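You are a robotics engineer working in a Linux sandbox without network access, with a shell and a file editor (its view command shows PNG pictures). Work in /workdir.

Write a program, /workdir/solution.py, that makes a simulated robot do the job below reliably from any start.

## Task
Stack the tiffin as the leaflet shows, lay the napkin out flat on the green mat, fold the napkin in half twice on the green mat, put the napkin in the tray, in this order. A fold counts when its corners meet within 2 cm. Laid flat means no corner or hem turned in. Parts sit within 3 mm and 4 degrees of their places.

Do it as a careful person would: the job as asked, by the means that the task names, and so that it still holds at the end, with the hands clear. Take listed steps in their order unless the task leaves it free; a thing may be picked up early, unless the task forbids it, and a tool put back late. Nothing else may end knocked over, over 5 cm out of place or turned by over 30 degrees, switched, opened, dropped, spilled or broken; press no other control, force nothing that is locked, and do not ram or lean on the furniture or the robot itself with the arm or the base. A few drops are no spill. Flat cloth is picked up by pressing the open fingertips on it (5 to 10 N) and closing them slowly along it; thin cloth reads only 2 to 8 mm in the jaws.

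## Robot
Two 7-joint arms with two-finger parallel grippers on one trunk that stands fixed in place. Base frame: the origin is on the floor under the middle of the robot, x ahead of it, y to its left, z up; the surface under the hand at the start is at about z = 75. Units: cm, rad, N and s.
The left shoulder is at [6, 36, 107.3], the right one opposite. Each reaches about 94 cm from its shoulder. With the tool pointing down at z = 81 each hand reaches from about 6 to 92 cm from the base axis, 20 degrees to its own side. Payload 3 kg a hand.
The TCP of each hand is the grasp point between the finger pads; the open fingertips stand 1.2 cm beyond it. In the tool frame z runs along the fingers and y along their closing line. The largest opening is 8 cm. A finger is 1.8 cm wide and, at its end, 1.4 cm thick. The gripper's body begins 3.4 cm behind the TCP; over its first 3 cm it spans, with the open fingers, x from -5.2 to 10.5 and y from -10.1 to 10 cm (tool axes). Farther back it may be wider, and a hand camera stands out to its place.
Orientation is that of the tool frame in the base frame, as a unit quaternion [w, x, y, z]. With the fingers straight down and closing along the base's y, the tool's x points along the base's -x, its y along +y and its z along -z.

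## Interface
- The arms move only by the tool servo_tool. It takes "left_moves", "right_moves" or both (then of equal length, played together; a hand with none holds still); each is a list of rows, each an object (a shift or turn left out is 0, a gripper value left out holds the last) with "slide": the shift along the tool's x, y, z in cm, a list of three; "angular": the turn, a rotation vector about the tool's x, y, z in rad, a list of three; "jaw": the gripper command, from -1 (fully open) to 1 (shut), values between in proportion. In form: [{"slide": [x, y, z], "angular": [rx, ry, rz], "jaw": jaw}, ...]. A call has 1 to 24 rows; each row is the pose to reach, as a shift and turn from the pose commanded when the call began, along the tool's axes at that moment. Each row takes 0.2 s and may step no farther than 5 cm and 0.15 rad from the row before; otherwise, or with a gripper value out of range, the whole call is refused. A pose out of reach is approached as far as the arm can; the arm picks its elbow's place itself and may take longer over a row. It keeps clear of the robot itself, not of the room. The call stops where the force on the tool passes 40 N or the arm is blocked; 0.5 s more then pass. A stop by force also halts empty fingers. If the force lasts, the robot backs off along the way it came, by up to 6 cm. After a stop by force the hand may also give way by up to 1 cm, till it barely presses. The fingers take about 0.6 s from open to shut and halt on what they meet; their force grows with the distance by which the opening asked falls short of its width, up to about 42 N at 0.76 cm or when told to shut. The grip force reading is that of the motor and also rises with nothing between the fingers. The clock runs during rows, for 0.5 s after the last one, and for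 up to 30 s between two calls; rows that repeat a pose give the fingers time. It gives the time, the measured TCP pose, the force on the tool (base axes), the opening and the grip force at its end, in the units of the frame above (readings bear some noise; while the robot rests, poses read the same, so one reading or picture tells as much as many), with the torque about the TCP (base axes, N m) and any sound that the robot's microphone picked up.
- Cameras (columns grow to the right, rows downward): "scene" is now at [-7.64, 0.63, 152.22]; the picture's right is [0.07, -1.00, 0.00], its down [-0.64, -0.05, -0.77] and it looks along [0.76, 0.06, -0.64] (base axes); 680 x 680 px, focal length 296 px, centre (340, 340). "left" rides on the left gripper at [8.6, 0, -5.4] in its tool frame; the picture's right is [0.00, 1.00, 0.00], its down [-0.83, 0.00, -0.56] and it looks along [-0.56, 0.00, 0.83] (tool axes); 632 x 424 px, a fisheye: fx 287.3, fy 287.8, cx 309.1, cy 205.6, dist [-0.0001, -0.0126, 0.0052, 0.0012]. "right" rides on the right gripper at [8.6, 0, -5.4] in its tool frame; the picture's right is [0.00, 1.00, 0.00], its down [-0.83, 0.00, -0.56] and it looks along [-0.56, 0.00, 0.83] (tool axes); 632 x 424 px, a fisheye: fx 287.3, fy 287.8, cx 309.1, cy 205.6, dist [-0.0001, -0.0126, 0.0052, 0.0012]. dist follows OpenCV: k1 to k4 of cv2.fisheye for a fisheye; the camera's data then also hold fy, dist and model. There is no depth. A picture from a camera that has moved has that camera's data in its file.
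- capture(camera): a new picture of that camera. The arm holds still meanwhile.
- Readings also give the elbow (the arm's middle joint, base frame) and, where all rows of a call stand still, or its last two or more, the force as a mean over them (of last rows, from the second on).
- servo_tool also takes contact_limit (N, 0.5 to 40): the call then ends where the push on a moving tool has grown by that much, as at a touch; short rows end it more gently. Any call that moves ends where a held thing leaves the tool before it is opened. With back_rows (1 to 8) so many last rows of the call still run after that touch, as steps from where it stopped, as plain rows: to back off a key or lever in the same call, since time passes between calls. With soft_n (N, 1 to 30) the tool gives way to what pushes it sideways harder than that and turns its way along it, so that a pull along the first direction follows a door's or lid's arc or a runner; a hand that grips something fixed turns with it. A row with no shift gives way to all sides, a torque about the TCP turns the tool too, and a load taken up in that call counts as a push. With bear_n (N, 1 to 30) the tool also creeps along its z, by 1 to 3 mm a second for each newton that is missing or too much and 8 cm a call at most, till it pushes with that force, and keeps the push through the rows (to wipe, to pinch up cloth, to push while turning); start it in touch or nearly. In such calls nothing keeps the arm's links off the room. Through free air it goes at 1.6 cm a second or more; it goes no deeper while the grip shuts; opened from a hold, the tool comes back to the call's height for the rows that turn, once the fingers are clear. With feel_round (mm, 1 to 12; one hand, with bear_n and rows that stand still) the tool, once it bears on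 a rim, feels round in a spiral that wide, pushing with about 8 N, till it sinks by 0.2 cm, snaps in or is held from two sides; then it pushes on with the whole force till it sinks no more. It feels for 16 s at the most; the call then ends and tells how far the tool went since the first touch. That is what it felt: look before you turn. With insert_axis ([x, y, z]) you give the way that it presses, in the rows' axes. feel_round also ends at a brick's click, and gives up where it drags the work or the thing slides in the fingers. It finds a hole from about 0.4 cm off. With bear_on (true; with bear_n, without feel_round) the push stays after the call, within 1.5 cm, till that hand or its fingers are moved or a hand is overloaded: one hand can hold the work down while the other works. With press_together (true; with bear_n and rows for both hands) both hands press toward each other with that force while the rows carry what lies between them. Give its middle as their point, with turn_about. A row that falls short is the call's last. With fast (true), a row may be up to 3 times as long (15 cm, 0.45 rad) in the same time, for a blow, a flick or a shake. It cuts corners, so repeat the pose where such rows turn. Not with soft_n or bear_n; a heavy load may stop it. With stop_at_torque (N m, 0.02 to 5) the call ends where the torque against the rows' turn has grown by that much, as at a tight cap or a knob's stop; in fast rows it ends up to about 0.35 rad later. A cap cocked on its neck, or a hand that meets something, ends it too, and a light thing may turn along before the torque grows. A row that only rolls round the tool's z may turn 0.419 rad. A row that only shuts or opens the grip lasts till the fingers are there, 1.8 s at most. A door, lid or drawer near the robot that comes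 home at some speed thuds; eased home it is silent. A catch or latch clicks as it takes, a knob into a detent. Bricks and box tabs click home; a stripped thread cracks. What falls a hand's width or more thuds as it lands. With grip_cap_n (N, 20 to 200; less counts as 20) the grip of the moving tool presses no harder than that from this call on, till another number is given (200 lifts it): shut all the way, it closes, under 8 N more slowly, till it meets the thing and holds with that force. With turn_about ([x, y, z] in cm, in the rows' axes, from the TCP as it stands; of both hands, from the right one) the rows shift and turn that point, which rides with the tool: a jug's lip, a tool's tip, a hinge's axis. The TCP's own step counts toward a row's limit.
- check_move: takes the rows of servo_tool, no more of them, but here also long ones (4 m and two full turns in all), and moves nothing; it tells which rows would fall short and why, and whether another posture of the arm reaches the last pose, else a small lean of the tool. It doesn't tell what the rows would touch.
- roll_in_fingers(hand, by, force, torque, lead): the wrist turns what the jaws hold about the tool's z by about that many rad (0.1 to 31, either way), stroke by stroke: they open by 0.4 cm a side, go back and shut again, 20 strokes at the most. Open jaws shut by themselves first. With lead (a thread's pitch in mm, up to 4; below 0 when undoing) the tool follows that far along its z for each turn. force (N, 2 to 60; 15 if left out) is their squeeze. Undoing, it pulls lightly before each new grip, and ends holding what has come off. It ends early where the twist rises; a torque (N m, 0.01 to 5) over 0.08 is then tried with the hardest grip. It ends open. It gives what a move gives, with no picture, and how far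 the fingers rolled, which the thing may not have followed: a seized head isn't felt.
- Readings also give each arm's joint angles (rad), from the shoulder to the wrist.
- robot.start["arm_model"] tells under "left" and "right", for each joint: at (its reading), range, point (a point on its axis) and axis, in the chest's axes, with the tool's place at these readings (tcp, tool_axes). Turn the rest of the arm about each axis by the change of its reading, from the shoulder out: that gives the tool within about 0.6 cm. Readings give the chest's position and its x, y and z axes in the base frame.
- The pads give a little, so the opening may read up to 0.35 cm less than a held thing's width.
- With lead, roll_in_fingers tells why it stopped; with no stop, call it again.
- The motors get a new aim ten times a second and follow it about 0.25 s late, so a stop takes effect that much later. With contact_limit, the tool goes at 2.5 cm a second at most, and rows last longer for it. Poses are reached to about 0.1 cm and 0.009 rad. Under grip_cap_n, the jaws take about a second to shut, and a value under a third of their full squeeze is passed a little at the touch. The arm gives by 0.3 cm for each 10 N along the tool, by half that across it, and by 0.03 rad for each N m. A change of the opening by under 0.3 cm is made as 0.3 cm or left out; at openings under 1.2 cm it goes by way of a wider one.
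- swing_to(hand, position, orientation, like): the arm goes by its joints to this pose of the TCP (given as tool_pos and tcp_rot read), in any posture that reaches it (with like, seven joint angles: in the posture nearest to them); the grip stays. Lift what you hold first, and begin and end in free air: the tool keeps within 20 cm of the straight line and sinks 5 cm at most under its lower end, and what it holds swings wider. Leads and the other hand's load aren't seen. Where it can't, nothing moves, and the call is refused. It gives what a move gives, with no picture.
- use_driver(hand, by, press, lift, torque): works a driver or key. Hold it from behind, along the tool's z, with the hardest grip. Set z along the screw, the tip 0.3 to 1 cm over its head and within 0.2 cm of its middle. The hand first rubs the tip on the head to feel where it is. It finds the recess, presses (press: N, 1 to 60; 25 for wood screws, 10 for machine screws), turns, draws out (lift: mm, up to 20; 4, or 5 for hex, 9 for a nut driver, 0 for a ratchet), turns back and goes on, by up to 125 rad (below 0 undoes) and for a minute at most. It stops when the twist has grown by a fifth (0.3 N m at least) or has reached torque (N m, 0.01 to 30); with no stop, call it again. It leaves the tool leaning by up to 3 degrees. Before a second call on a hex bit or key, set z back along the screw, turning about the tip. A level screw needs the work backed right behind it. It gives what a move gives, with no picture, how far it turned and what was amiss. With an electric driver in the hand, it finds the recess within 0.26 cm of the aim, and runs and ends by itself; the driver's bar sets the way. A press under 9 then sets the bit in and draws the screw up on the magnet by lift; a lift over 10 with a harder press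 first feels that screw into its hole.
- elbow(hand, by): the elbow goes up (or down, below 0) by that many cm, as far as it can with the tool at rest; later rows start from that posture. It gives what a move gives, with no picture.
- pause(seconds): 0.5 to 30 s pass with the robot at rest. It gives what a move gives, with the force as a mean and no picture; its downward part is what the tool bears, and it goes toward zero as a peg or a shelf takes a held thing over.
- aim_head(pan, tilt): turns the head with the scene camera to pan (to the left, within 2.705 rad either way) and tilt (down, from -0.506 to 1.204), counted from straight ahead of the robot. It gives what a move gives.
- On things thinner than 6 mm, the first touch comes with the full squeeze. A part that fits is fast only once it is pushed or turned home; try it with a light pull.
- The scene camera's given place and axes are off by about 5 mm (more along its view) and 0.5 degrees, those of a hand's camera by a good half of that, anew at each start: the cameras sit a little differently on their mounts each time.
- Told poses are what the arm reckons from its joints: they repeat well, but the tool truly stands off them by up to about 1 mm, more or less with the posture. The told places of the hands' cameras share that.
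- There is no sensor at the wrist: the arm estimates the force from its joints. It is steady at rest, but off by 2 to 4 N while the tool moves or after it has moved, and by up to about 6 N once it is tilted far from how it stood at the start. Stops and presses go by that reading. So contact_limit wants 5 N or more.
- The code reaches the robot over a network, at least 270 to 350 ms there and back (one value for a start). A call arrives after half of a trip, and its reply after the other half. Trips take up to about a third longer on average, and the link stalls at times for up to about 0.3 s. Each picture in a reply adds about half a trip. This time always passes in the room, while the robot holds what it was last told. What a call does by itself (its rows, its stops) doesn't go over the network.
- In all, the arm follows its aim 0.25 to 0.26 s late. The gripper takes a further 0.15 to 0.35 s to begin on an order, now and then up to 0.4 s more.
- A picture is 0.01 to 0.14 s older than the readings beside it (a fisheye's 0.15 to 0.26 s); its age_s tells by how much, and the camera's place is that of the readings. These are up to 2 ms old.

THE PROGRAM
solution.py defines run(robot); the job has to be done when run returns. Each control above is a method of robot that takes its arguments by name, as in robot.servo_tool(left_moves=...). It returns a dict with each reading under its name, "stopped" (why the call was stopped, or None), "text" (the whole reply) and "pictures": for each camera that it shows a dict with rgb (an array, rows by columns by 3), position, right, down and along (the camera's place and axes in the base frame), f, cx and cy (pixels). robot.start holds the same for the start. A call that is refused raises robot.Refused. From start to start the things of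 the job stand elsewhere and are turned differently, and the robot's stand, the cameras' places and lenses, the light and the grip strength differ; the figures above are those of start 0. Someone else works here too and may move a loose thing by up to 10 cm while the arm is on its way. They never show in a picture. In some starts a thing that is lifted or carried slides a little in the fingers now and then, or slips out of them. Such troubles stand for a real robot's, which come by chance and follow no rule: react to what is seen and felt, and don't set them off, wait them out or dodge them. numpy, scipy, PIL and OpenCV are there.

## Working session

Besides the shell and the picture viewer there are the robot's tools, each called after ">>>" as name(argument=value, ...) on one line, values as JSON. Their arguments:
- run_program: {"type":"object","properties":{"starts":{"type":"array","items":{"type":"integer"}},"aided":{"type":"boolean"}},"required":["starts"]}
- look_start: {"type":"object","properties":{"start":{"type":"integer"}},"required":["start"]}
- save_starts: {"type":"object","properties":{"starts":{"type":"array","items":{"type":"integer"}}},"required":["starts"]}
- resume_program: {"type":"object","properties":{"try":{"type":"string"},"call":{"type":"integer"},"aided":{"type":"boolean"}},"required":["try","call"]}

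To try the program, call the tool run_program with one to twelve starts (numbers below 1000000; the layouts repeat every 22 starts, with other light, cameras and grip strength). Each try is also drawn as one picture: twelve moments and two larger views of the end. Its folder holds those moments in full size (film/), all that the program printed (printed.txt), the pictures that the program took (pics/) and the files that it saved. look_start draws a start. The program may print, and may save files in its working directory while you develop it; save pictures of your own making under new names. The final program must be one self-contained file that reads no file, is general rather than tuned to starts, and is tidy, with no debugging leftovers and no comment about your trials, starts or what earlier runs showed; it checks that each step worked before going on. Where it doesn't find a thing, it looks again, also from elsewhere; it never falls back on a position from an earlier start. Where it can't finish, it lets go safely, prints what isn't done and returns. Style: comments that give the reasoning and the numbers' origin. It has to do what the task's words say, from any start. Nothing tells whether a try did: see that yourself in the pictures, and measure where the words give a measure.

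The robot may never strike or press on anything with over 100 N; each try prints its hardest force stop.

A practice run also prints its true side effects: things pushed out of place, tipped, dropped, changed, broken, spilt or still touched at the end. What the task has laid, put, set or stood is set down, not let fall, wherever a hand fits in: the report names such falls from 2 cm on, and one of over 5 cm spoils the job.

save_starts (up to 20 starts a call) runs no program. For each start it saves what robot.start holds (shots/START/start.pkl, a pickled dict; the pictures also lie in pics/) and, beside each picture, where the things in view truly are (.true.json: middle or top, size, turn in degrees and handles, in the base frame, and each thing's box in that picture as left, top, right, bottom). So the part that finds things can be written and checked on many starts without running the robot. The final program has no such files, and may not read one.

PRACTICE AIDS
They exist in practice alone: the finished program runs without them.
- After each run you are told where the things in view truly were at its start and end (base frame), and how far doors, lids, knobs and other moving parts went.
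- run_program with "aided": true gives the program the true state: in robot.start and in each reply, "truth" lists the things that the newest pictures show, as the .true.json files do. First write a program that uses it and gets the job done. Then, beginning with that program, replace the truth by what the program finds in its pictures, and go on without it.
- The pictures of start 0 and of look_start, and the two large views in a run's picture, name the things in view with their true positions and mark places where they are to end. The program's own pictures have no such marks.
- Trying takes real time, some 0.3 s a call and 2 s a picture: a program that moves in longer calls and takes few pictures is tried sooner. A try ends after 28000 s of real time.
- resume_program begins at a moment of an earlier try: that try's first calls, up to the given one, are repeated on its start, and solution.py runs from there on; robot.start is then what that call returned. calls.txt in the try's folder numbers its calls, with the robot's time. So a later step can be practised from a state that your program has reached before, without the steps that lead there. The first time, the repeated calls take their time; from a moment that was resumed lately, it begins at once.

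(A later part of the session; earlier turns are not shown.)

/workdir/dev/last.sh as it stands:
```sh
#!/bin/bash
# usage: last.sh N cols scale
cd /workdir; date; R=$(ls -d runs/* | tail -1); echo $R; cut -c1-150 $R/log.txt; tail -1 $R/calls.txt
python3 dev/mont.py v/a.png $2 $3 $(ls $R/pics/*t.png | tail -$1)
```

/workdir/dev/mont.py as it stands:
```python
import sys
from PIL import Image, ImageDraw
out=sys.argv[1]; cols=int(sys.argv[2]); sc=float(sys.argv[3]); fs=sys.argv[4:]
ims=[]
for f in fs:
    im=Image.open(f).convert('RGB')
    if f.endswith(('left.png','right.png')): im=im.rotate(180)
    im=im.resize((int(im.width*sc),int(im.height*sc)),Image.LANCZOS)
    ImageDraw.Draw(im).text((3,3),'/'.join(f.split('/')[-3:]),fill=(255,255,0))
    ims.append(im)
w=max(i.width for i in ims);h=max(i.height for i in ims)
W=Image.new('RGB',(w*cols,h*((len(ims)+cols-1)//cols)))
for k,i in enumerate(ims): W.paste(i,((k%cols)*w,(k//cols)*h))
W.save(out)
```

View /workdir/v/a.png

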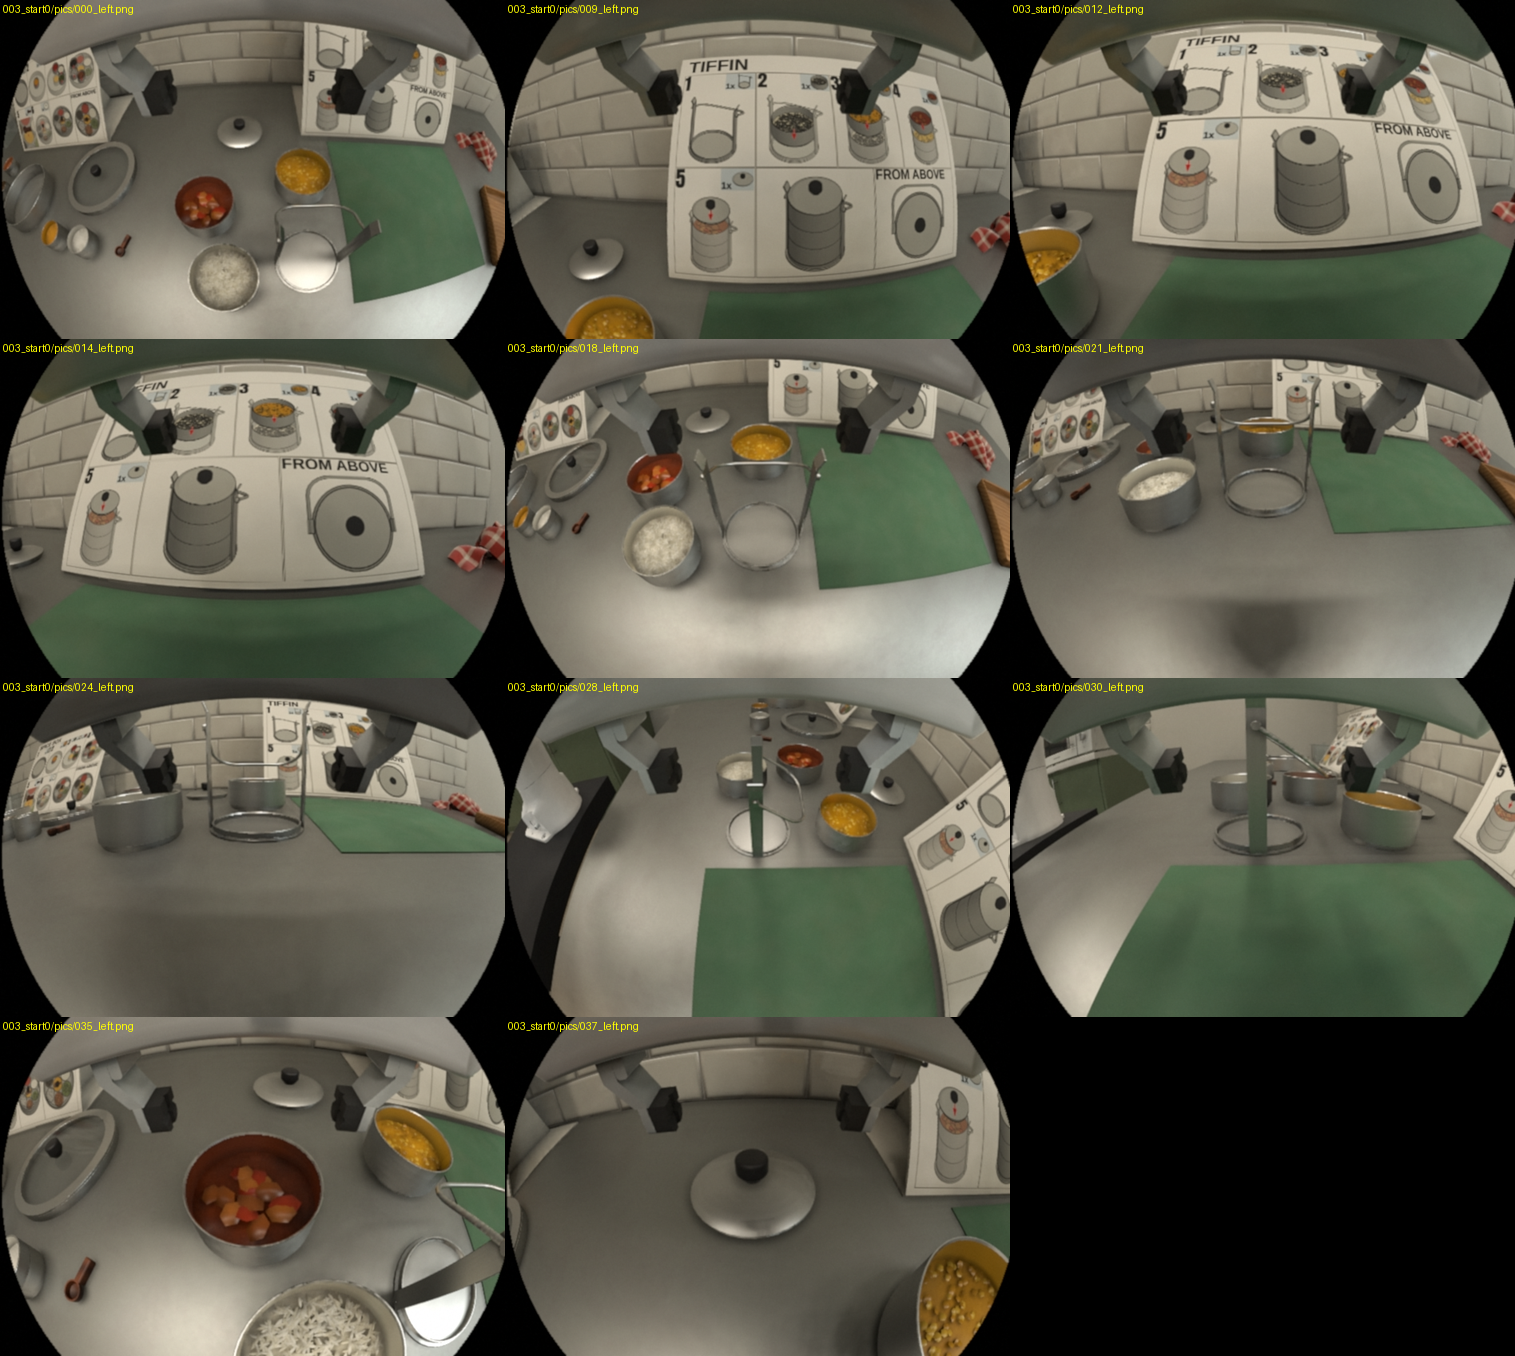

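```bash
mkdir -p /workdir/src; cd /workdir; cat > src/a_core.py <<'EOF'
"""Stack the tiffin, lay the napkin flat on the mat, fold it twice and put it in the tray.

Units are cm, rad and N, in the base frame. A hand's pose is [x, y, z, yaw, tx, ty]: the TCP, the turn
about the vertical (0: closing along y, camera towards the robot) and the lean of the fingers towards
(tx, ty). Yaw is not wrapped, so that a turn always goes the way that the wrist can follow.
"""
import itertools
import math

import cv2
import numpy as np
from scipy import ndimage, optimize
from scipy.spatial.transform import Rotation

PI = math.pi
HANDS = ('left', 'right')
OTHER = {'left': 'right', 'right': 'left'}
SIDE = {'left': 1.0, 'right': -1.0}
SHOULDER = {'left': np.array([6.0, 36.0, 107.3]), 'right': np.array([6.0, -36.0, 107.3])}
TABLE = 75.0    # given with the task
MAT = 75.2      # the mat is 2 mm thick
TIP = 1.35      # the TCP stands this high over a surface when the fingertips touch it


class GiveUp(Exception):
    """A step cannot be finished."""


# ---------------------------------------------------------------- geometry

def unit(v):
    v = np.asarray(v, float)
    return v / (np.linalg.norm(v) + 1e-12)


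def heading(angle):
    return np.array([math.cos(angle), math.sin(angle)])


def bearing(v):
    return math.atan2(v[1], v[0])


def across(v):
    """v turned a quarter to the left."""
    return np.array([-v[1], v[0]])


def dist(a, b):
    return float(np.linalg.norm(np.asarray(a, float) - b))


def nearest_turn(angle, to, period=2 * PI):
    return to + (angle - to + period / 2) % period - period / 2


def pose(xy, z, yaw=0.0, lean=(0.0, 0.0)):
    return np.array([xy[0], xy[1], z, yaw, lean[0], lean[1]], float)


def shifted(p, xy=(0.0, 0.0), z=None):
    """The pose moved sideways by xy and, if given, to the height z."""
    return pose(p[:2] + xy, p[2] if z is None else z, p[3], p[4:])


def tool_axes(p):
    turn = Rotation.from_rotvec([p[5], -p[4], 0.0]) * Rotation.from_rotvec([0.0, 0.0, p[3]])
    return turn.as_matrix() * [-1.0, 1.0, -1.0]


def pose_from(position, quaternion, yaw_near):
    axes = Rotation.from_quat([*quaternion[1:], quaternion[0]]).as_matrix()
    lean = unit(axes[:2, 2]) * math.acos(np.clip(-axes[2, 2], -1, 1))
    upright = Rotation.from_rotvec([-lean[1], lean[0], 0.0]).as_matrix() @ axes
    return pose(position, position[2], nearest_turn(bearing(-upright[:2, 0]), yaw_near), lean)


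# ---------------------------------------------------------------- motion

class Arms:
    """Moves the hands through poses in the base frame."""

    def __init__(self, robot):
        self.robot = robot
        self.at = {hand: np.zeros(6) for hand in HANDS}
        self.note(robot.start)

    def note(self, reply):
        self.reply = reply
        for hand in HANDS:
            self.at[hand] = pose_from(reply[hand + '_tool_pos'], reply[hand + '_tcp_rot'], self.at[hand][3])
        return reply

    def width(self, hand):
        return self.reply[hand + '_gripper_width']

    def holds(self, hand):
        """Shut on nothing the jaws read 0; cloth or a tin's wall keeps them 1.5 mm or more apart."""
        return self.width(hand) > 0.05

    def play(self, rows, **options):
        """Plays {hand: [(pose, opening or None), ...]}. False if a call was stopped."""
        base = dict(self.at)
        for first in range(0, len(next(iter(rows.values()))), 24):
            moves = {}
            for hand, path in rows.items():
                axes = tool_axes(base[hand])
                moves[hand + '_moves'] = part = []
                for p, opening in path[first:first + 24]:
                    part.append({'slide': (axes.T @ (p[:3] - base[hand][:3])).tolist(),
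                                 'angular': Rotation.from_matrix(axes.T @ tool_axes(p)).as_rotvec().tolist()})
                    if opening is not None:
                        part[-1]['jaw'] = float(np.clip(1 - opening / 4, -1, 1))
                base[hand] = self.at[hand] = p
            if self.note(self.robot.servo_tool(**moves, **options))['stopped']:
                return False
        return True

    def move(self, ways, step=4.5, opening=None, **options):
        """Takes the hands through {hand: [pose, ...]}, in rows of up to `step` cm.

        The hands pass their n-th poses together. The last row is drawn out, so that the arm has
        settled when the call ends and its reading can stand for the commanded pose.
        """
        hands = list(ways)
        legs = max(len(way) for way in ways.values())
        points = [np.array([self.at[hand] for hand in hands])]
        for leg in range(legs):
            start, end = points[-1], np.array([ways[hand][min(leg, len(ways[hand]) - 1)] for hand in hands])
            shift = np.linalg.norm((end - start)[:, :3], axis=1).max()
            turn = (np.abs(end - start)[:, 3] + np.linalg.norm((end - start)[:, 4:], axis=1)).max()
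            count = max(1, math.ceil(shift / step - 1e-6), math.ceil(turn / 0.14))
            points += [start + (end - start) * k / count for k in range(1, count + 1)]
        last = points[-1] - points[-2]
        if np.abs(last[:, :3]).max() > 1.0 or np.abs(last[:, 3:]).max() > 0.04:
            points[-1:] = [points[-1] - last * rest for rest in (0.4, 0.1, 0.0)]
        return self.play({hand: [(p[i], opening) for p in points[1:]] for i, hand in enumerate(hands)}, **options)

    def go(self, hand, *way, **options):
        return self.move({hand: way}, **options)

    def rise(self, hands, z, **options):
        return self.move({hand: [shifted(self.at[hand], z=max(z, self.at[hand][2]))] for hand in hands}, **options)

    def touch(self, hands, z):
        """Lowers the hands to z at most, 1.5 cm a second, till they meet something. True if they did."""
        return not self.move({hand: [shifted(self.at[hand], z=z)] for hand in hands}, step=0.3, contact_limit=5)

    def jaws(self, hands, *openings, **options):
        return self.play({hand: [(self.at[hand], opening) for opening in openings] for hand in hands}, **options)
EOF
cat > dev/dbg.py <<'EOF'


# ======== dev only
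def log(*a):
    with open('log.txt', 'a') as f:
        print(*[np.round(x, 2) if isinstance(x, (np.ndarray, float)) else x for x in a], file=f)

_note = Arms.note
def note(self, r):
    extra = [l for l in r['text'].split('\n') if not l.startswith(('left_', 'right_', 'time_s', 'chest', 'head', 'taken', 'left joints', 'right joints', 'truth', 'stops so far'))]
    if extra and r.get('stopped') is not None and 'changed by as much' not in r['stopped'] or (extra and not r.get('stopped') and hasattr(self, 'reply')):
        log('   !!', r.get('time_s'), str(extra)[:300])
    return _note(self, r)
Arms.note = note

def truth(r, name, key='centre'):
    for t in r.get('truth', []):
        if t['name'] == name and key in t:
            return t

def nap(a, cam, tag=''):
    r = a.robot.capture(camera=cam)
    t = truth(r, 'napkin')
    if t:
        c = np.array(t['own_corners'])
        log('   NAP', tag, 't', r['time_s'], t['own_corners'], 'open', t['lies_open'], 'top', t['top_z'], 'sides', np.round(np.linalg.norm(c - np.roll(c, -1, 0), axis=1), 1))
        return c
    log('   NAP', tag, 'not seen')

def say(a, tag, hands=HANDS):
    r = a.reply
    for h in hands:
        log(tag, h, 't', r['time_s'], a.at[h], 'F', r[h + '_wrist_force'], 'w', r[h + '_gripper_width'], 'q7', r[h + '_joint angles'][6], (r['stopped'] or '')[:20])
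EOF
cat runs/017_start2/log.txt | cut -c1-200; sed -n 40,70p runs/017_start2/calls.txt; python3 dev/mont.py v/a.png 2 1 runs/017_start2/pics/067_right.png runs/021_start2/pics/109_right.png runs/015_start2/pics/052_right.png runs/016_start2/pics/073_right.png
```

```text
   NAP yaw 90 [[49.9, 9.2, 81.5], [56.1, 12.7, 107.0], [57.0, -10.3, 104.5], [55.6, -10.8, 82.0]] open 0.1 top 107.0 sides [26.5 23.2 22.5 20.8]
   NAP yaw 45 [[50.0, 13.3, 81.2], [56.1, 13.1, 107.0], [57.1, -10.9, 104.4], [56.7, -11.6, 81.9]] open 0.13 top 107.0 sides [26.5 24.2 22.5 25.8]
   !! short left [ 56.   12.6 106. ] [ 56.19  13.34 105.91] 0.017087591700664227 [0.075, 0.023, 0.353, 2.073, -0.016, 1.051, 0.45]
   !! short right [ 56.   -9.6 106. ] [ 56.09 -10.29 105.77] 0.013268308197282119 [0.337, 0.063, 0.141, 2.025, -0.017, 1.063, -1.077]
   NAP yaw 0 [[53.4, 14.9, 80.7], [56.1, 13.3, 106.9], [56.4, -11.2, 103.4], [57.6, -10.9, 81.7]] open 0.18 top 106.9 sides [26.4 24.8 21.7 26.2]
   NAP yaw -45 [[55.2, 15.6, 80.7], [55.9, 12.6, 107.0], [56.3, -10.6, 103.5], [57.1, -10.5, 82.0]] open 0.16 top 107.0 sides [26.5 23.5 21.5 26.2]
   NAP yaw -90 [[57.6, 15.8, 80.7], [56.0, 12.6, 107.0], [56.3, -10.6, 103.5], [56.5, -10.5, 81.9]] open 0.14 top 107.0 sides [26.5 23.5 21.6 26.4]
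taut 25.09 [-0.2 -3.7 -1.3] [ 0.9  4.4 -0.5] 97.0
   NAP flat [[50.0, 15.1, 75.3], [77.5, 14.8, 75.4], [76.1, -11.3, 75.3], [52.1, -11.6, 76.2]] open 0.92 top 77.7 sides [27.5 26.1 24.  26.8]
40 88.9 s capture
41 91.0 s servo_tool
42 92.4 s pause
43 92.7 s capture
44 94.8 s servo_tool
45 97.0 s servo_tool
46 101.6 s servo_tool
47 101.9 s capture
48 104.7 s servo_tool
49 109.7 s servo_tool
50 111.3 s servo_tool
51 111.7 s capture
```

View /workdir/v/a.png

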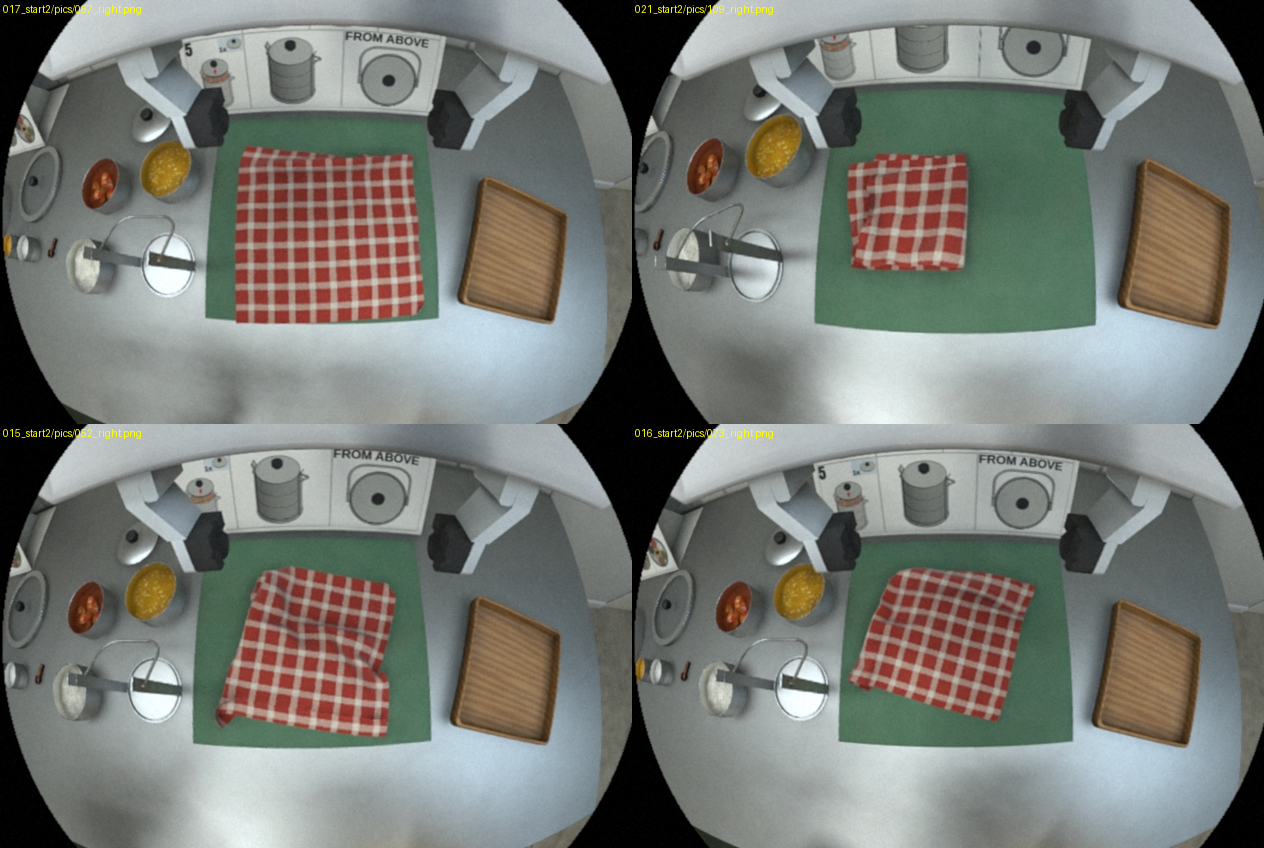

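```bash
cd /workdir; cat > dev/prim.py <<'EOF'


def held_at(anchor, out, opening, z, yaw):
    return pose(np.asarray(anchor) + np.asarray(out) * opening / 2, z, yaw)

def gather(a, spots, span=6.0, f=8, hover=86, rate=0.35):
    """spots {hand: (anchor, out, yaw)}"""
    hands = list(spots)
    a.move({h: [held_at(an, o, span, max(hover, a.at[h][2] - 6), y), held_at(an, o, span, MAT + TIP + 1.0, y)] for h, (an, o, y) in spots.items()}, opening=span)
    a.touch(hands, MAT + TIP - 0.6)
    a.jaws(hands, span, span, span, bear_n=f)
    for _ in range(4):
        ws = list(np.arange(max(a.width(h) for h in hands) - rate, 1.3, -rate))[:20] + [0] * 3
        ok = a.play({h: [(held_at(an, o, w, a.at[h][2], y), w) for w in ws] for h, (an, o, y) in spots.items()}, bear_n=f)
        say(a, 'gather', hands)
        if ok:
            break

def spread(a, outs, span=6.0, f=5, rate=0.5, z=MAT, back=0.0):
    hands = list(outs)
    a.touch(hands, z + TIP - 0.6)
    a.jaws(hands, None, None, bear_n=f)
    ws = list(np.arange(1.5, span + 0.01, rate))
    a.play({h: [(shifted(a.at[h], np.asarray(o) * (w / 2 - back * w / span)), w) for w in ws] for h, o in outs.items()}, bear_n=f)
    say(a, 'spread', hands)
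    a.move({h: [shifted(a.at[h], z=a.at[h][2] + 2.5)] for h in hands}, step=1.0)

def taut(a, most=30):
    u = unit((a.at['left'] - a.at['right'])[:2]); more = (most - dist(a.at['left'][:3], a.at['right'][:3])) / 2
    a.move({h: [shifted(a.at[h], u * more * SIDE[h])] for h in HANDS}, step=0.5, contact_limit=6)
    s = dist(a.at['left'][:3], a.at['right'][:3]); log('taut', s)
    return s

def both(a, pts, y, span, **kw):
    return a.move({h: [pose((p[0], y + SIDE[h] * span / 2), p[1], a.at[h][3], (p[2] if len(p) > 2 else 0, 0)) for p in pts] for h in HANDS}, **kw)

def overhead(a, tag, y=2.5):
    a.rise(HANDS, 88)
    a.move({'left': [pose((48, 42), 104, 0.6)], 'right': [pose((67, y), 100, 0, (-0.37, 0))]}, opening=8)
    return nap(a, 'right', tag)
EOF
cat > dev/x1.py <<'EOF'

def run(robot):
    a = Arms(robot)
    say(a, 'start')
    Y = PI / 2
    a.move({'left': [pose((54, 20), 100, Y)], 'right': [pose((54, -11), 100, Y)]}); say(a, 'ready')
    o = np.array([-1.0, 0])
    gather(a, {'left': ((50.0 + 7.2, 13.7), o, Y), 'right': ((49.8 + 7.2, -10.8), o, Y)}, hover=94)
    nap(a, 'right', 'gathered')
    both(a, [(58, 79), (70, 92), (76, 101)], 1.0, 24.5, step=3); say(a, 'up')
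    nap(a, 'right', 'up'); nap(a, 'left', 'up')
    both(a, [(80, 99.5, 0.2), (78, 95, 0.15), (70, 86), (61.5, 79), (60, 77.6)], 0.0, 24.5, step=2); say(a, 'laid')
    nap(a, 'right', 'laid')
    spread(a, {h: o for h in HANDS})
    nap(a, 'right', 'spread')
    overhead(a, 'end')
EOF
cat src/a_core.py dev/dbg.py dev/prim.py dev/x1.py > solution.py
```

```text
(no output)
```

>>> resume_program(try="017_start2", call=50, aided=true)

```text
start 2: the program crashed; ended at 127 s after 8 calls; force stops 2, the hardest at 40 N; side effects: tf napkin is still touched; picture: runs/022_start2/film.png
truly, at the start (base frame, cm): rice tin middle [56.4, 43.0, 77.3], turned -68.0 degrees; dal tin middle [72.5, 27.0, 77.3], turned -90.0 degrees; stew tin middle [70.7, 41.3, 77.3], turned -95.0 degrees; tiffin lid middle [84.5, 35.0, 76.7], turned -77.0 degrees; napkin middle [84.3, -33.9, 76.7], its own corners [[83.0, -24.0, 75.3], [88.5, -30.8, 75.1], [91.6, -40.3, 75.1], [76.8, -33.1, 75.1]], 26% lying open; green mat top [66.5, 2.5, 75.2], turned 90.0 degrees; tray top [59.4, -30.8, 75.5], turned -108.0 degrees; tray middle [59.4, -30.8, 76.4], turned -108.0 degrees; tiffin carrier middle [58.7, 27.0, 82.0], turned -90.0 degrees
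truly, at the end (base frame, cm): rice tin middle [56.4, 43.0, 77.3], turned -68.0 degrees; dal tin middle [72.5, 27.0, 77.3], turned -90.0 degrees; stew tin middle [70.7, 41.3, 77.3], turned -95.0 degrees; tiffin lid middle [84.5, 35.0, 76.7], turned -77.0 degrees; napkin middle [64.7, 1.8, 75.7], its own corners [[55.6, 15.2, 75.4], [77.2, 15.0, 75.5], [76.1, -11.3, 75.3], [56.8, -10.6, 76.5]], 78% lying open; green mat top [66.5, 2.5, 75.2], turned 90.0 degrees; tray top [59.4, -30.8, 75.5], turned -108.0 degrees; tiffin carrier middle [58.7, 27.0, 82.0], turned -90.0 degrees; tray middle [59.4, -30.8, 76.4], turned -108.0 degrees; tiffin leaflet middle [93.7, 4.5, 88.3], turned -90.0 degrees; spice scoop middle [59.0, 58.0, 75.5], turned -20.0 degrees
Traceback (most recent call last):
  File "solution.py", line 232, in run
    nap(a, 'right', 'gathered')
    ~~~^^^^^^^^^^^^^^^^^^^^^^^^
  File "solution.py", line 176, in nap
    log('   NAP', tag, 't', r['time_s'], t['own_corners'], 'open', t['lies_open'], 'top', t['top_z'], 'sides', np.round(np.linalg.norm(c - np.roll(c, -1, 0), axis=1), 1))
                            ~^^^^^^^^^^
KeyError: 'time_s'
```

```bash
cd /workdir; sed -i 's/cut -c1-150/cut -c1-190/' dev/last.sh; dev/last.sh 6 3 0.8
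```

```text
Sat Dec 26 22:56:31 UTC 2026
runs/022_start2
start left t 111.3 [ 4.4970e+01  3.6590e+01  1.0399e+02  0.0000e+00 -1.0000e-02 -0.0000e+00] F [0.7, -0.3, 0.6] w 6.97 q7 -0.14 
start right t 111.3 [ 6.2100e+01  2.4000e+00  1.0794e+02 -0.0000e+00 -3.7000e-01 -1.0000e-02] F [1.2, 0.3, -1.0] w 8.0 q7 0.56 
ready left t 115.3 [ 54.03  20.   100.01   1.57   0.     0.  ] F [0.3, 1.0, -1.5] w 6.97 q7 1.86 
ready right t 115.3 [ 53.99 -10.98  99.93   1.57   0.     0.  ] F [-0.4, 0.5, -0.5] w 8.0 q7 -1.09 
   !! 123.1 ['stopped in row 5 (left hand): the force on the tool passed its limit at 40 N (the readings are from after the stop); the commanded pose is now the measured one']
gather left t 123.1 [54.78 13.67 76.6   1.57  0.    0.  ] F [-1.5, -1.2, 1.0] w 4.06 q7 1.9 stopped in row 5 (le
gather right t 123.1 [ 5.464e+01 -1.079e+01  7.657e+01  1.570e+00  0.000e+00 -1.000e-02] F [-0.3, 1.1, 0.8] w 4.1 q7 -1.03 stopped in row 5 (le
   !! 124.3 ['stopped in row 3 (left hand): the force on the tool passed its limit at 40 N (the readings are from after the stop); the commanded pose is now the measured one']
gather left t 124.3 [55.26 13.69 76.61  1.57 -0.    0.  ] F [-1.5, -0.6, 0.0] w 2.84 q7 1.9 stopped in row 3 (le
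gather right t 124.3 [ 55.12 -10.74  76.55   1.58   0.    -0.  ] F [-0.8, 1.1, 1.0] w 2.81 q7 -1.04 stopped in row 3 (le
gather left t 126.6 [ 5.704e+01  1.357e+01  7.668e+01  1.570e+00 -1.000e-02  0.000e+00] F [-5.9, -1.8, 7.5] w 0.79 q7 1.88 
gather right t 126.6 [ 56.85 -10.69  76.55   1.57   0.    -0.  ] F [-4.4, 1.2, 7.6] w 0.22 q7 -1.05 
58 126.9 s capture
```

View /workdir/v/a.png

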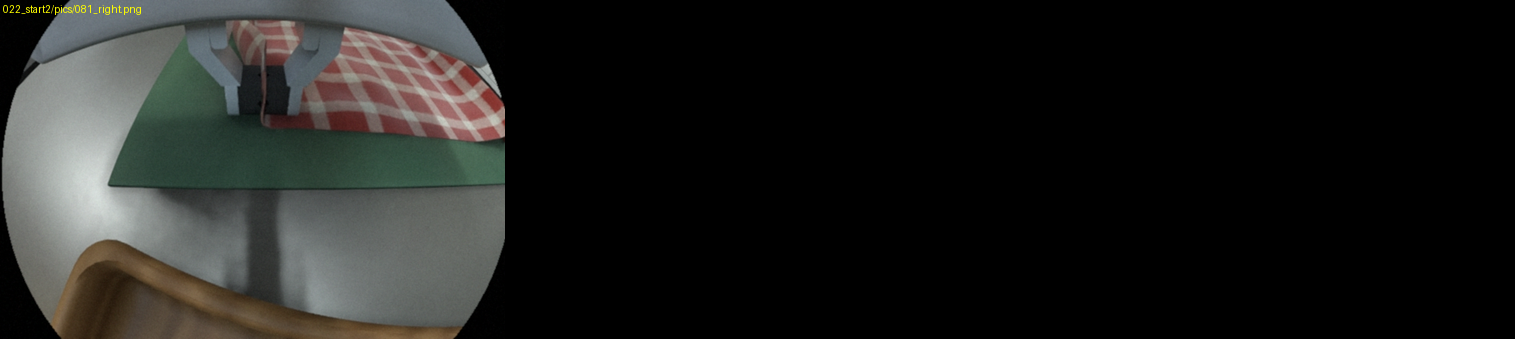

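```bash
cd /workdir; sed -i "s/'t', r\['time_s'\], t\['own_corners'\]/t['own_corners']/" dev/dbg.py; sed -i 's/^def log(\*a):/np.set_printoptions(suppress=True, linewidth=200)\ndef log(*a):/' dev/dbg.py
cat > dev/x1.py <<'EOF'

def run(robot):
    a = Arms(robot)
    o = np.array([-1.0, 0])
    nap(a, 'left', 'gathered')
    both(a, [(58, 79), (70, 92), (76, 101)], 1.4, 24.3, step=3); say(a, 'up')
    nap(a, 'right', 'up'); nap(a, 'left', 'up')
    both(a, [(80, 99.5, 0.2), (78, 95, 0.15), (70, 86), (61.5, 79), (60, 77.6)], 0.0, 24.3, step=2); say(a, 'laid')
    nap(a, 'right', 'laid'); nap(a, 'left', 'laid')
    spread(a, {h: o for h in HANDS})
    nap(a, 'right', 'spread'); nap(a, 'left', 'spread')
    overhead(a, 'end')
EOF
cat src/a_core.py dev/dbg.py dev/prim.py dev/x1.py > solution.py; tail -9 runs/022_start2/calls.txt
```

```text
50 111.3 s servo_tool
51 115.3 s servo_tool
52 118.0 s servo_tool
53 119.9 s servo_tool
54 121.3 s servo_tool
55 123.1 s servo_tool
56 124.3 s servo_tool
57 126.6 s servo_tool
58 126.9 s capture
```

>>> resume_program(try="022_start2", call=57, aided=true)

```text
start 2: the program ran to its end; ended at 152 s after 16 calls; force stops 2, the hardest at 40 N; side effects: none; picture: runs/023_start2/film.png
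truly, at the start (base frame, cm): rice tin middle [56.4, 43.0, 77.3], turned -68.0 degrees; dal tin middle [72.5, 27.0, 77.3], turned -90.0 degrees; stew tin middle [70.7, 41.3, 77.3], turned -95.0 degrees; tiffin lid middle [84.5, 35.0, 76.7], turned -77.0 degrees; napkin middle [84.3, -33.9, 76.7], its own corners [[83.0, -24.0, 75.3], [88.5, -30.8, 75.1], [91.6, -40.3, 75.1], [76.8, -33.1, 75.1]], 26% lying open; green mat top [66.5, 2.5, 75.2], turned 90.0 degrees; tray top [59.4, -30.8, 75.5], turned -108.0 degrees; tray middle [59.4, -30.8, 76.4], turned -108.0 degrees; tiffin carrier middle [58.7, 27.0, 82.0], turned -90.0 degrees
truly, at the end (base frame, cm): rice tin middle [56.4, 43.0, 77.3], turned -68.0 degrees; dal tin middle [72.5, 27.0, 77.3], turned -90.0 degrees; stew tin middle [70.7, 41.3, 77.3], turned -95.0 degrees; tiffin lid middle [84.5, 35.0, 76.7], turned -77.0 degrees; napkin middle [68.0, 0.3, 75.6], its own corners [[57.9, 13.8, 75.5], [80.5, 14.3, 75.4], [81.5, -12.9, 75.3], [57.0, -12.2, 76.2]], 87% lying open; green mat top [66.5, 2.5, 75.2], turned 90.0 degrees; tray top [59.4, -30.8, 75.5], turned -108.0 degrees; tiffin leaflet middle [93.7, 4.5, 88.3], turned -90.0 degrees; tiffin carrier middle [58.7, 27.0, 82.0], turned -90.0 degrees; spice scoop middle [59.0, 58.0, 75.5], turned -20.0 degrees; salt cup middle [58.0, 66.5, 77.0], turned -90.0 degrees; tray middle [59.4, -30.8, 76.4], turned -108.0 degrees; turmeric cup middle [58.0, 75.5, 77.0], turned -90.0 degrees
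```

```bash
cd /workdir; dev/last.sh 8 3 0.8
```

```text
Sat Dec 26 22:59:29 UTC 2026
runs/023_start2
   NAP gathered [[55.6, 15.2, 75.4], [77.2, 15.0, 75.5], [76.1, -11.3, 75.3], [56.8, -10.6, 76.5]] open 0.78 top 77.9 sides [21.6 26.3 19.3 25.9]
up left t 130.4 [ 75.92  13.67 100.78   1.57   0.     0.  ] F [0.7, -1.4, -2.0] w 0.22 q7 1.81 
up right t 130.4 [ 76.22 -10.92 100.6    1.57  -0.    -0.  ] F [0.3, 0.7, -0.2] w 0.22 q7 -1.2 
   NAP up [[74.8, 15.2, 99.9], [78.2, 15.2, 79.2], [76.0, -11.1, 77.6], [76.2, -10.8, 100.5]] open 0.12 top 102.0 sides [21.  26.4 22.9 26. ]
   NAP up [[74.8, 15.2, 99.9], [78.1, 15.2, 79.2], [76.2, -11.1, 77.6], [76.2, -10.8, 100.6]] open 0.12 top 102.0 sides [21.  26.4 23.  26. ]
laid left t 136.4 [60.05 12.09 77.5   1.57  0.   -0.  ] F [0.9, -1.4, 1.4] w 0.22 q7 1.85 
laid right t 136.4 [ 60.03 -12.15  77.58   1.57   0.     0.  ] F [0.8, 1.1, -0.4] w 0.22 q7 -1.1 
   NAP laid [[59.0, 13.6, 76.6], [80.6, 14.3, 75.4], [81.9, -12.8, 75.3], [60.0, -12.0, 77.5]] open 0.84 top 78.9 sides [21.6 27.1 22.  25.6]
   NAP laid [[59.0, 13.6, 76.7], [80.6, 14.3, 75.4], [81.9, -12.8, 75.3], [60.0, -12.0, 77.5]] open 0.84 top 79.0 sides [21.7 27.1 22.  25.6]
spread left t 142.8 [57.3  12.06 76.54  1.57  0.01 -0.01] F [4.3, 0.3, 3.8] w 6.0 q7 1.86 
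spread right t 142.8 [ 57.18 -12.1   76.51   1.57   0.01   0.  ] F [2.9, 0.6, 3.8] w 6.07 q7 -1.06 
   NAP spread [[57.9, 13.8, 75.5], [80.5, 14.3, 75.4], [81.5, -12.9, 75.3], [57.0, -12.2, 76.2]] open 0.87 top 78.0 sides [22.6 27.2 24.5 26. ]
   NAP spread [[57.9, 13.8, 75.5], [80.5, 14.3, 75.4], [81.5, -12.9, 75.3], [57.0, -12.2, 76.2]] open 0.87 top 78.0 sides [22.6 27.2 24.5 26. ]
   NAP end [[57.9, 13.8, 75.5], [80.5, 14.3, 75.4], [81.5, -12.9, 75.3], [57.0, -12.2, 76.2]] open 0.87 top 78.0 sides [22.6 27.2 24.5 26. ]
73 151.2 s capture
```

View /workdir/v/a.png

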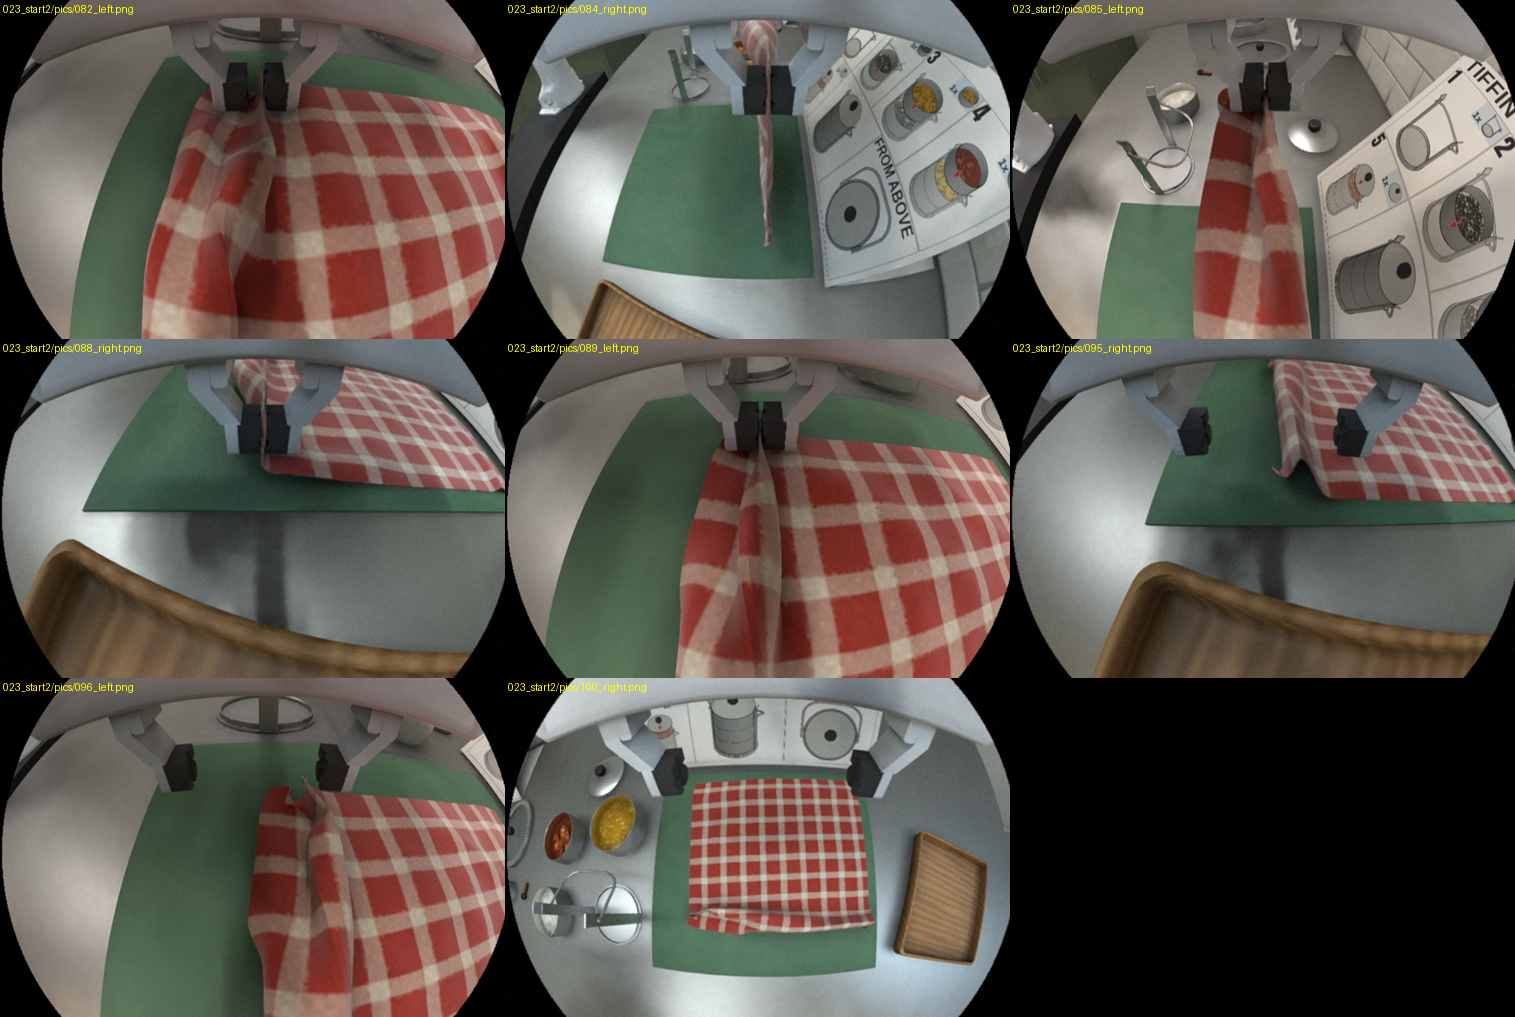

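```bash
cd /workdir; python3 - <<'EOF'
from PIL import Image
R='runs/023_start2/pics/'
a=Image.open(R+'096_left.png').rotate(180).crop((270,90,470,250)).resize((700,560),Image.LANCZOS)
b=Image.open(R+'095_right.png').rotate(180).crop((270,70,470,230)).resize((700,560),Image.LANCZOS)
c=Image.open(R+'082_left.png').rotate(180).crop((220,50,420,210)).resize((700,560),Image.LANCZOS)
d=Image.open(R+'088_right.png').rotate(180).crop((220,40,420,200)).resize((700,560),Image.LANCZOS)
W=Image.new('RGB',(1400,1120))
for i,x in enumerate((a,b,c,d)): W.paste(x,((i%2)*700,(i//2)*560))
W.save('v/a.png')
EOF
```

```text
(no output)
```

View /workdir/v/a.png

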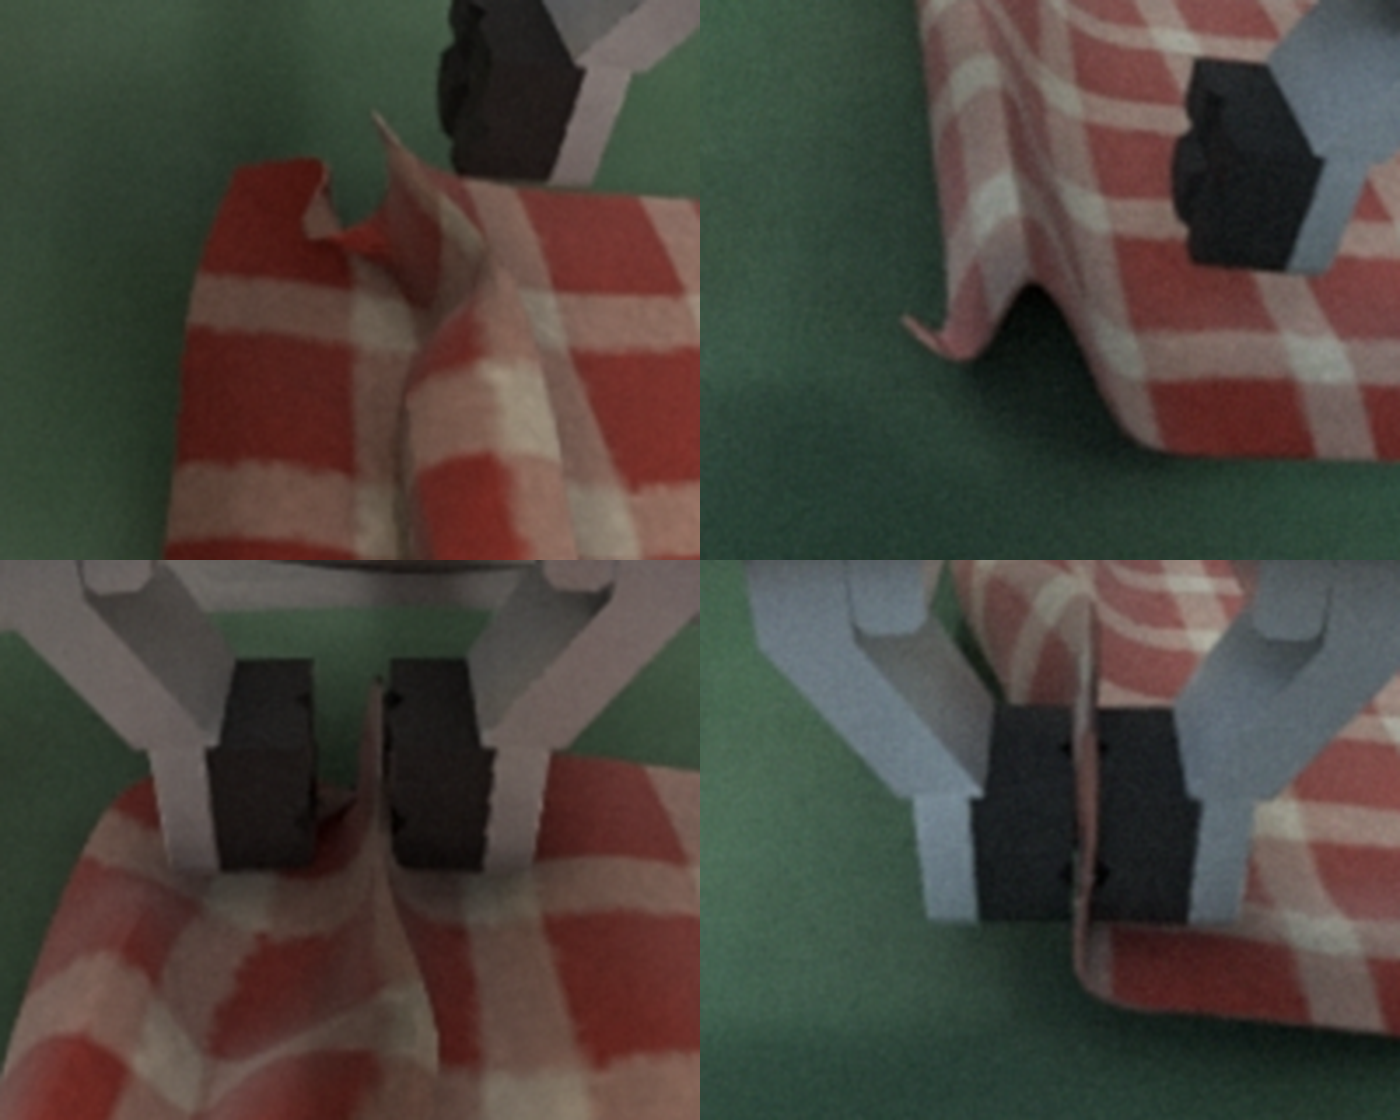

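```bash
cd /workdir; tail -17 runs/023_start2/calls.txt; cat >> dev/prim.py <<'EOF'

def pull_back(a, outs, more, span=8.0, f=5, z=MAT):
    hands = list(outs)
    a.touch(hands, z + TIP - 0.6)
    a.jaws(hands, None, None, *np.arange(1.5, span + 0.01, 0.65), span, bear_n=f)
    say(a, 'opened', hands)
    if more:
        a.move({h: [shifted(a.at[h], -np.asarray(o) * more)] for h, o in outs.items()}, step=0.7, bear_n=f)
        say(a, 'pulled', hands)
    a.move({h: [shifted(a.at[h], z=a.at[h][2] + 2.5)] for h in hands}, step=1.0)
EOF
cat > dev/x1.py <<'EOF'

def run(robot):
    a = Arms(robot)
    o = np.array([-1.0, 0])
    both(a, [(55, 78.0)], 0.0, 24.3, step=2)
    pull_back(a, {h: o for h in HANDS}, 4.0)
    nap(a, 'right', 'pulled'); nap(a, 'left', 'pulled')
    overhead(a, 'end')
EOF
cat src/a_core.py dev/dbg.py dev/prim.py dev/x1.py > solution.py
```

```text
57 126.6 s servo_tool
58 126.9 s capture
59 130.4 s servo_tool
60 130.8 s capture
61 131.3 s capture
62 136.4 s servo_tool
63 136.8 s capture
64 137.2 s capture
65 138.7 s servo_tool
66 140.0 s servo_tool
67 142.8 s servo_tool
68 144.2 s servo_tool
69 144.5 s capture
70 145.0 s capture
71 146.9 s servo_tool
72 150.9 s servo_tool
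73 151.2 s capture
```

>>> resume_program(try="023_start2", call=62, aided=true)

```text
start 2: the program ran to its end; ended at 162 s after 10 calls; force stops 0; side effects: none; picture: runs/024_start2/film.png
truly, at the start (base frame, cm): rice tin middle [56.4, 43.0, 77.3], turned -68.0 degrees; dal tin middle [72.5, 27.0, 77.3], turned -90.0 degrees; stew tin middle [70.7, 41.3, 77.3], turned -95.0 degrees; tiffin lid middle [84.5, 35.0, 76.7], turned -77.0 degrees; napkin middle [84.3, -33.9, 76.7], its own corners [[83.0, -24.0, 75.3], [88.5, -30.8, 75.1], [91.6, -40.3, 75.1], [76.8, -33.1, 75.1]], 26% lying open; green mat top [66.5, 2.5, 75.2], turned 90.0 degrees; tray top [59.4, -30.8, 75.5], turned -108.0 degrees; tray middle [59.4, -30.8, 76.4], turned -108.0 degrees; tiffin carrier middle [58.7, 27.0, 82.0], turned -90.0 degrees
truly, at the end (base frame, cm): rice tin middle [56.4, 43.0, 77.3], turned -68.0 degrees; dal tin middle [72.5, 27.0, 77.3], turned -90.0 degrees; stew tin middle [70.7, 41.3, 77.3], turned -95.0 degrees; tiffin lid middle [84.5, 35.0, 76.7], turned -77.0 degrees; napkin middle [65.2, 0.3, 75.6], its own corners [[54.4, 13.6, 75.6], [75.5, 14.3, 75.4], [76.8, -12.7, 75.3], [57.0, -13.0, 76.0]], 78% lying open; green mat top [66.5, 2.5, 75.2], turned 90.0 degrees; tray top [59.4, -30.8, 75.5], turned -108.0 degrees; tiffin leaflet middle [93.7, 4.5, 88.3], turned -90.0 degrees; tiffin carrier middle [58.7, 27.0, 82.0], turned -90.0 degrees; spice scoop middle [59.0, 58.0, 75.5], turned -20.0 degrees; salt cup middle [58.0, 66.5, 77.0], turned -90.0 degrees; tray middle [59.4, -30.8, 76.4], turned -108.0 degrees; turmeric cup middle [58.0, 75.5, 77.0], turned -90.0 degrees
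```

```bash
cd /workdir; dev/last.sh 3 3 0.9
```

```text
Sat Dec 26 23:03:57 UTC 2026
runs/024_start2
opened left t 150.8 [55.07 12.12 76.58  1.57  0.   -0.  ] F [-0.9, 0.8, 3.8] w 7.97 q7 1.83 
opened right t 150.8 [ 54.98 -12.09  76.5    1.57   0.01   0.  ] F [-2.8, 0.6, 5.8] w 7.97 q7 -1.04 
pulled left t 152.8 [58.94 12.13 76.57  1.57  0.   -0.  ] F [-9.5, 1.4, 13.5] w 8.0 q7 1.81 
pulled right t 152.8 [ 58.92 -12.08  76.52   1.56   0.01   0.  ] F [-3.6, 0.6, 5.0] w 7.96 q7 -1.07 
   NAP pulled [[54.4, 13.6, 75.6], [75.5, 14.3, 75.4], [76.8, -12.7, 75.3], [57.0, -13.0, 76.0]] open 0.78 top 78.5 sides [21.1 27.  19.8 26.7]
   NAP pulled [[54.4, 13.6, 75.6], [75.5, 14.3, 75.4], [76.8, -12.7, 75.3], [57.0, -13.0, 76.0]] open 0.78 top 78.5 sides [21.1 27.  19.8 26.7]
   NAP end [[54.4, 13.6, 75.6], [75.5, 14.3, 75.4], [76.8, -12.7, 75.3], [57.0, -13.0, 76.0]] open 0.78 top 78.0 sides [21.1 27.  19.8 26.7]
72 161.3 s capture
```

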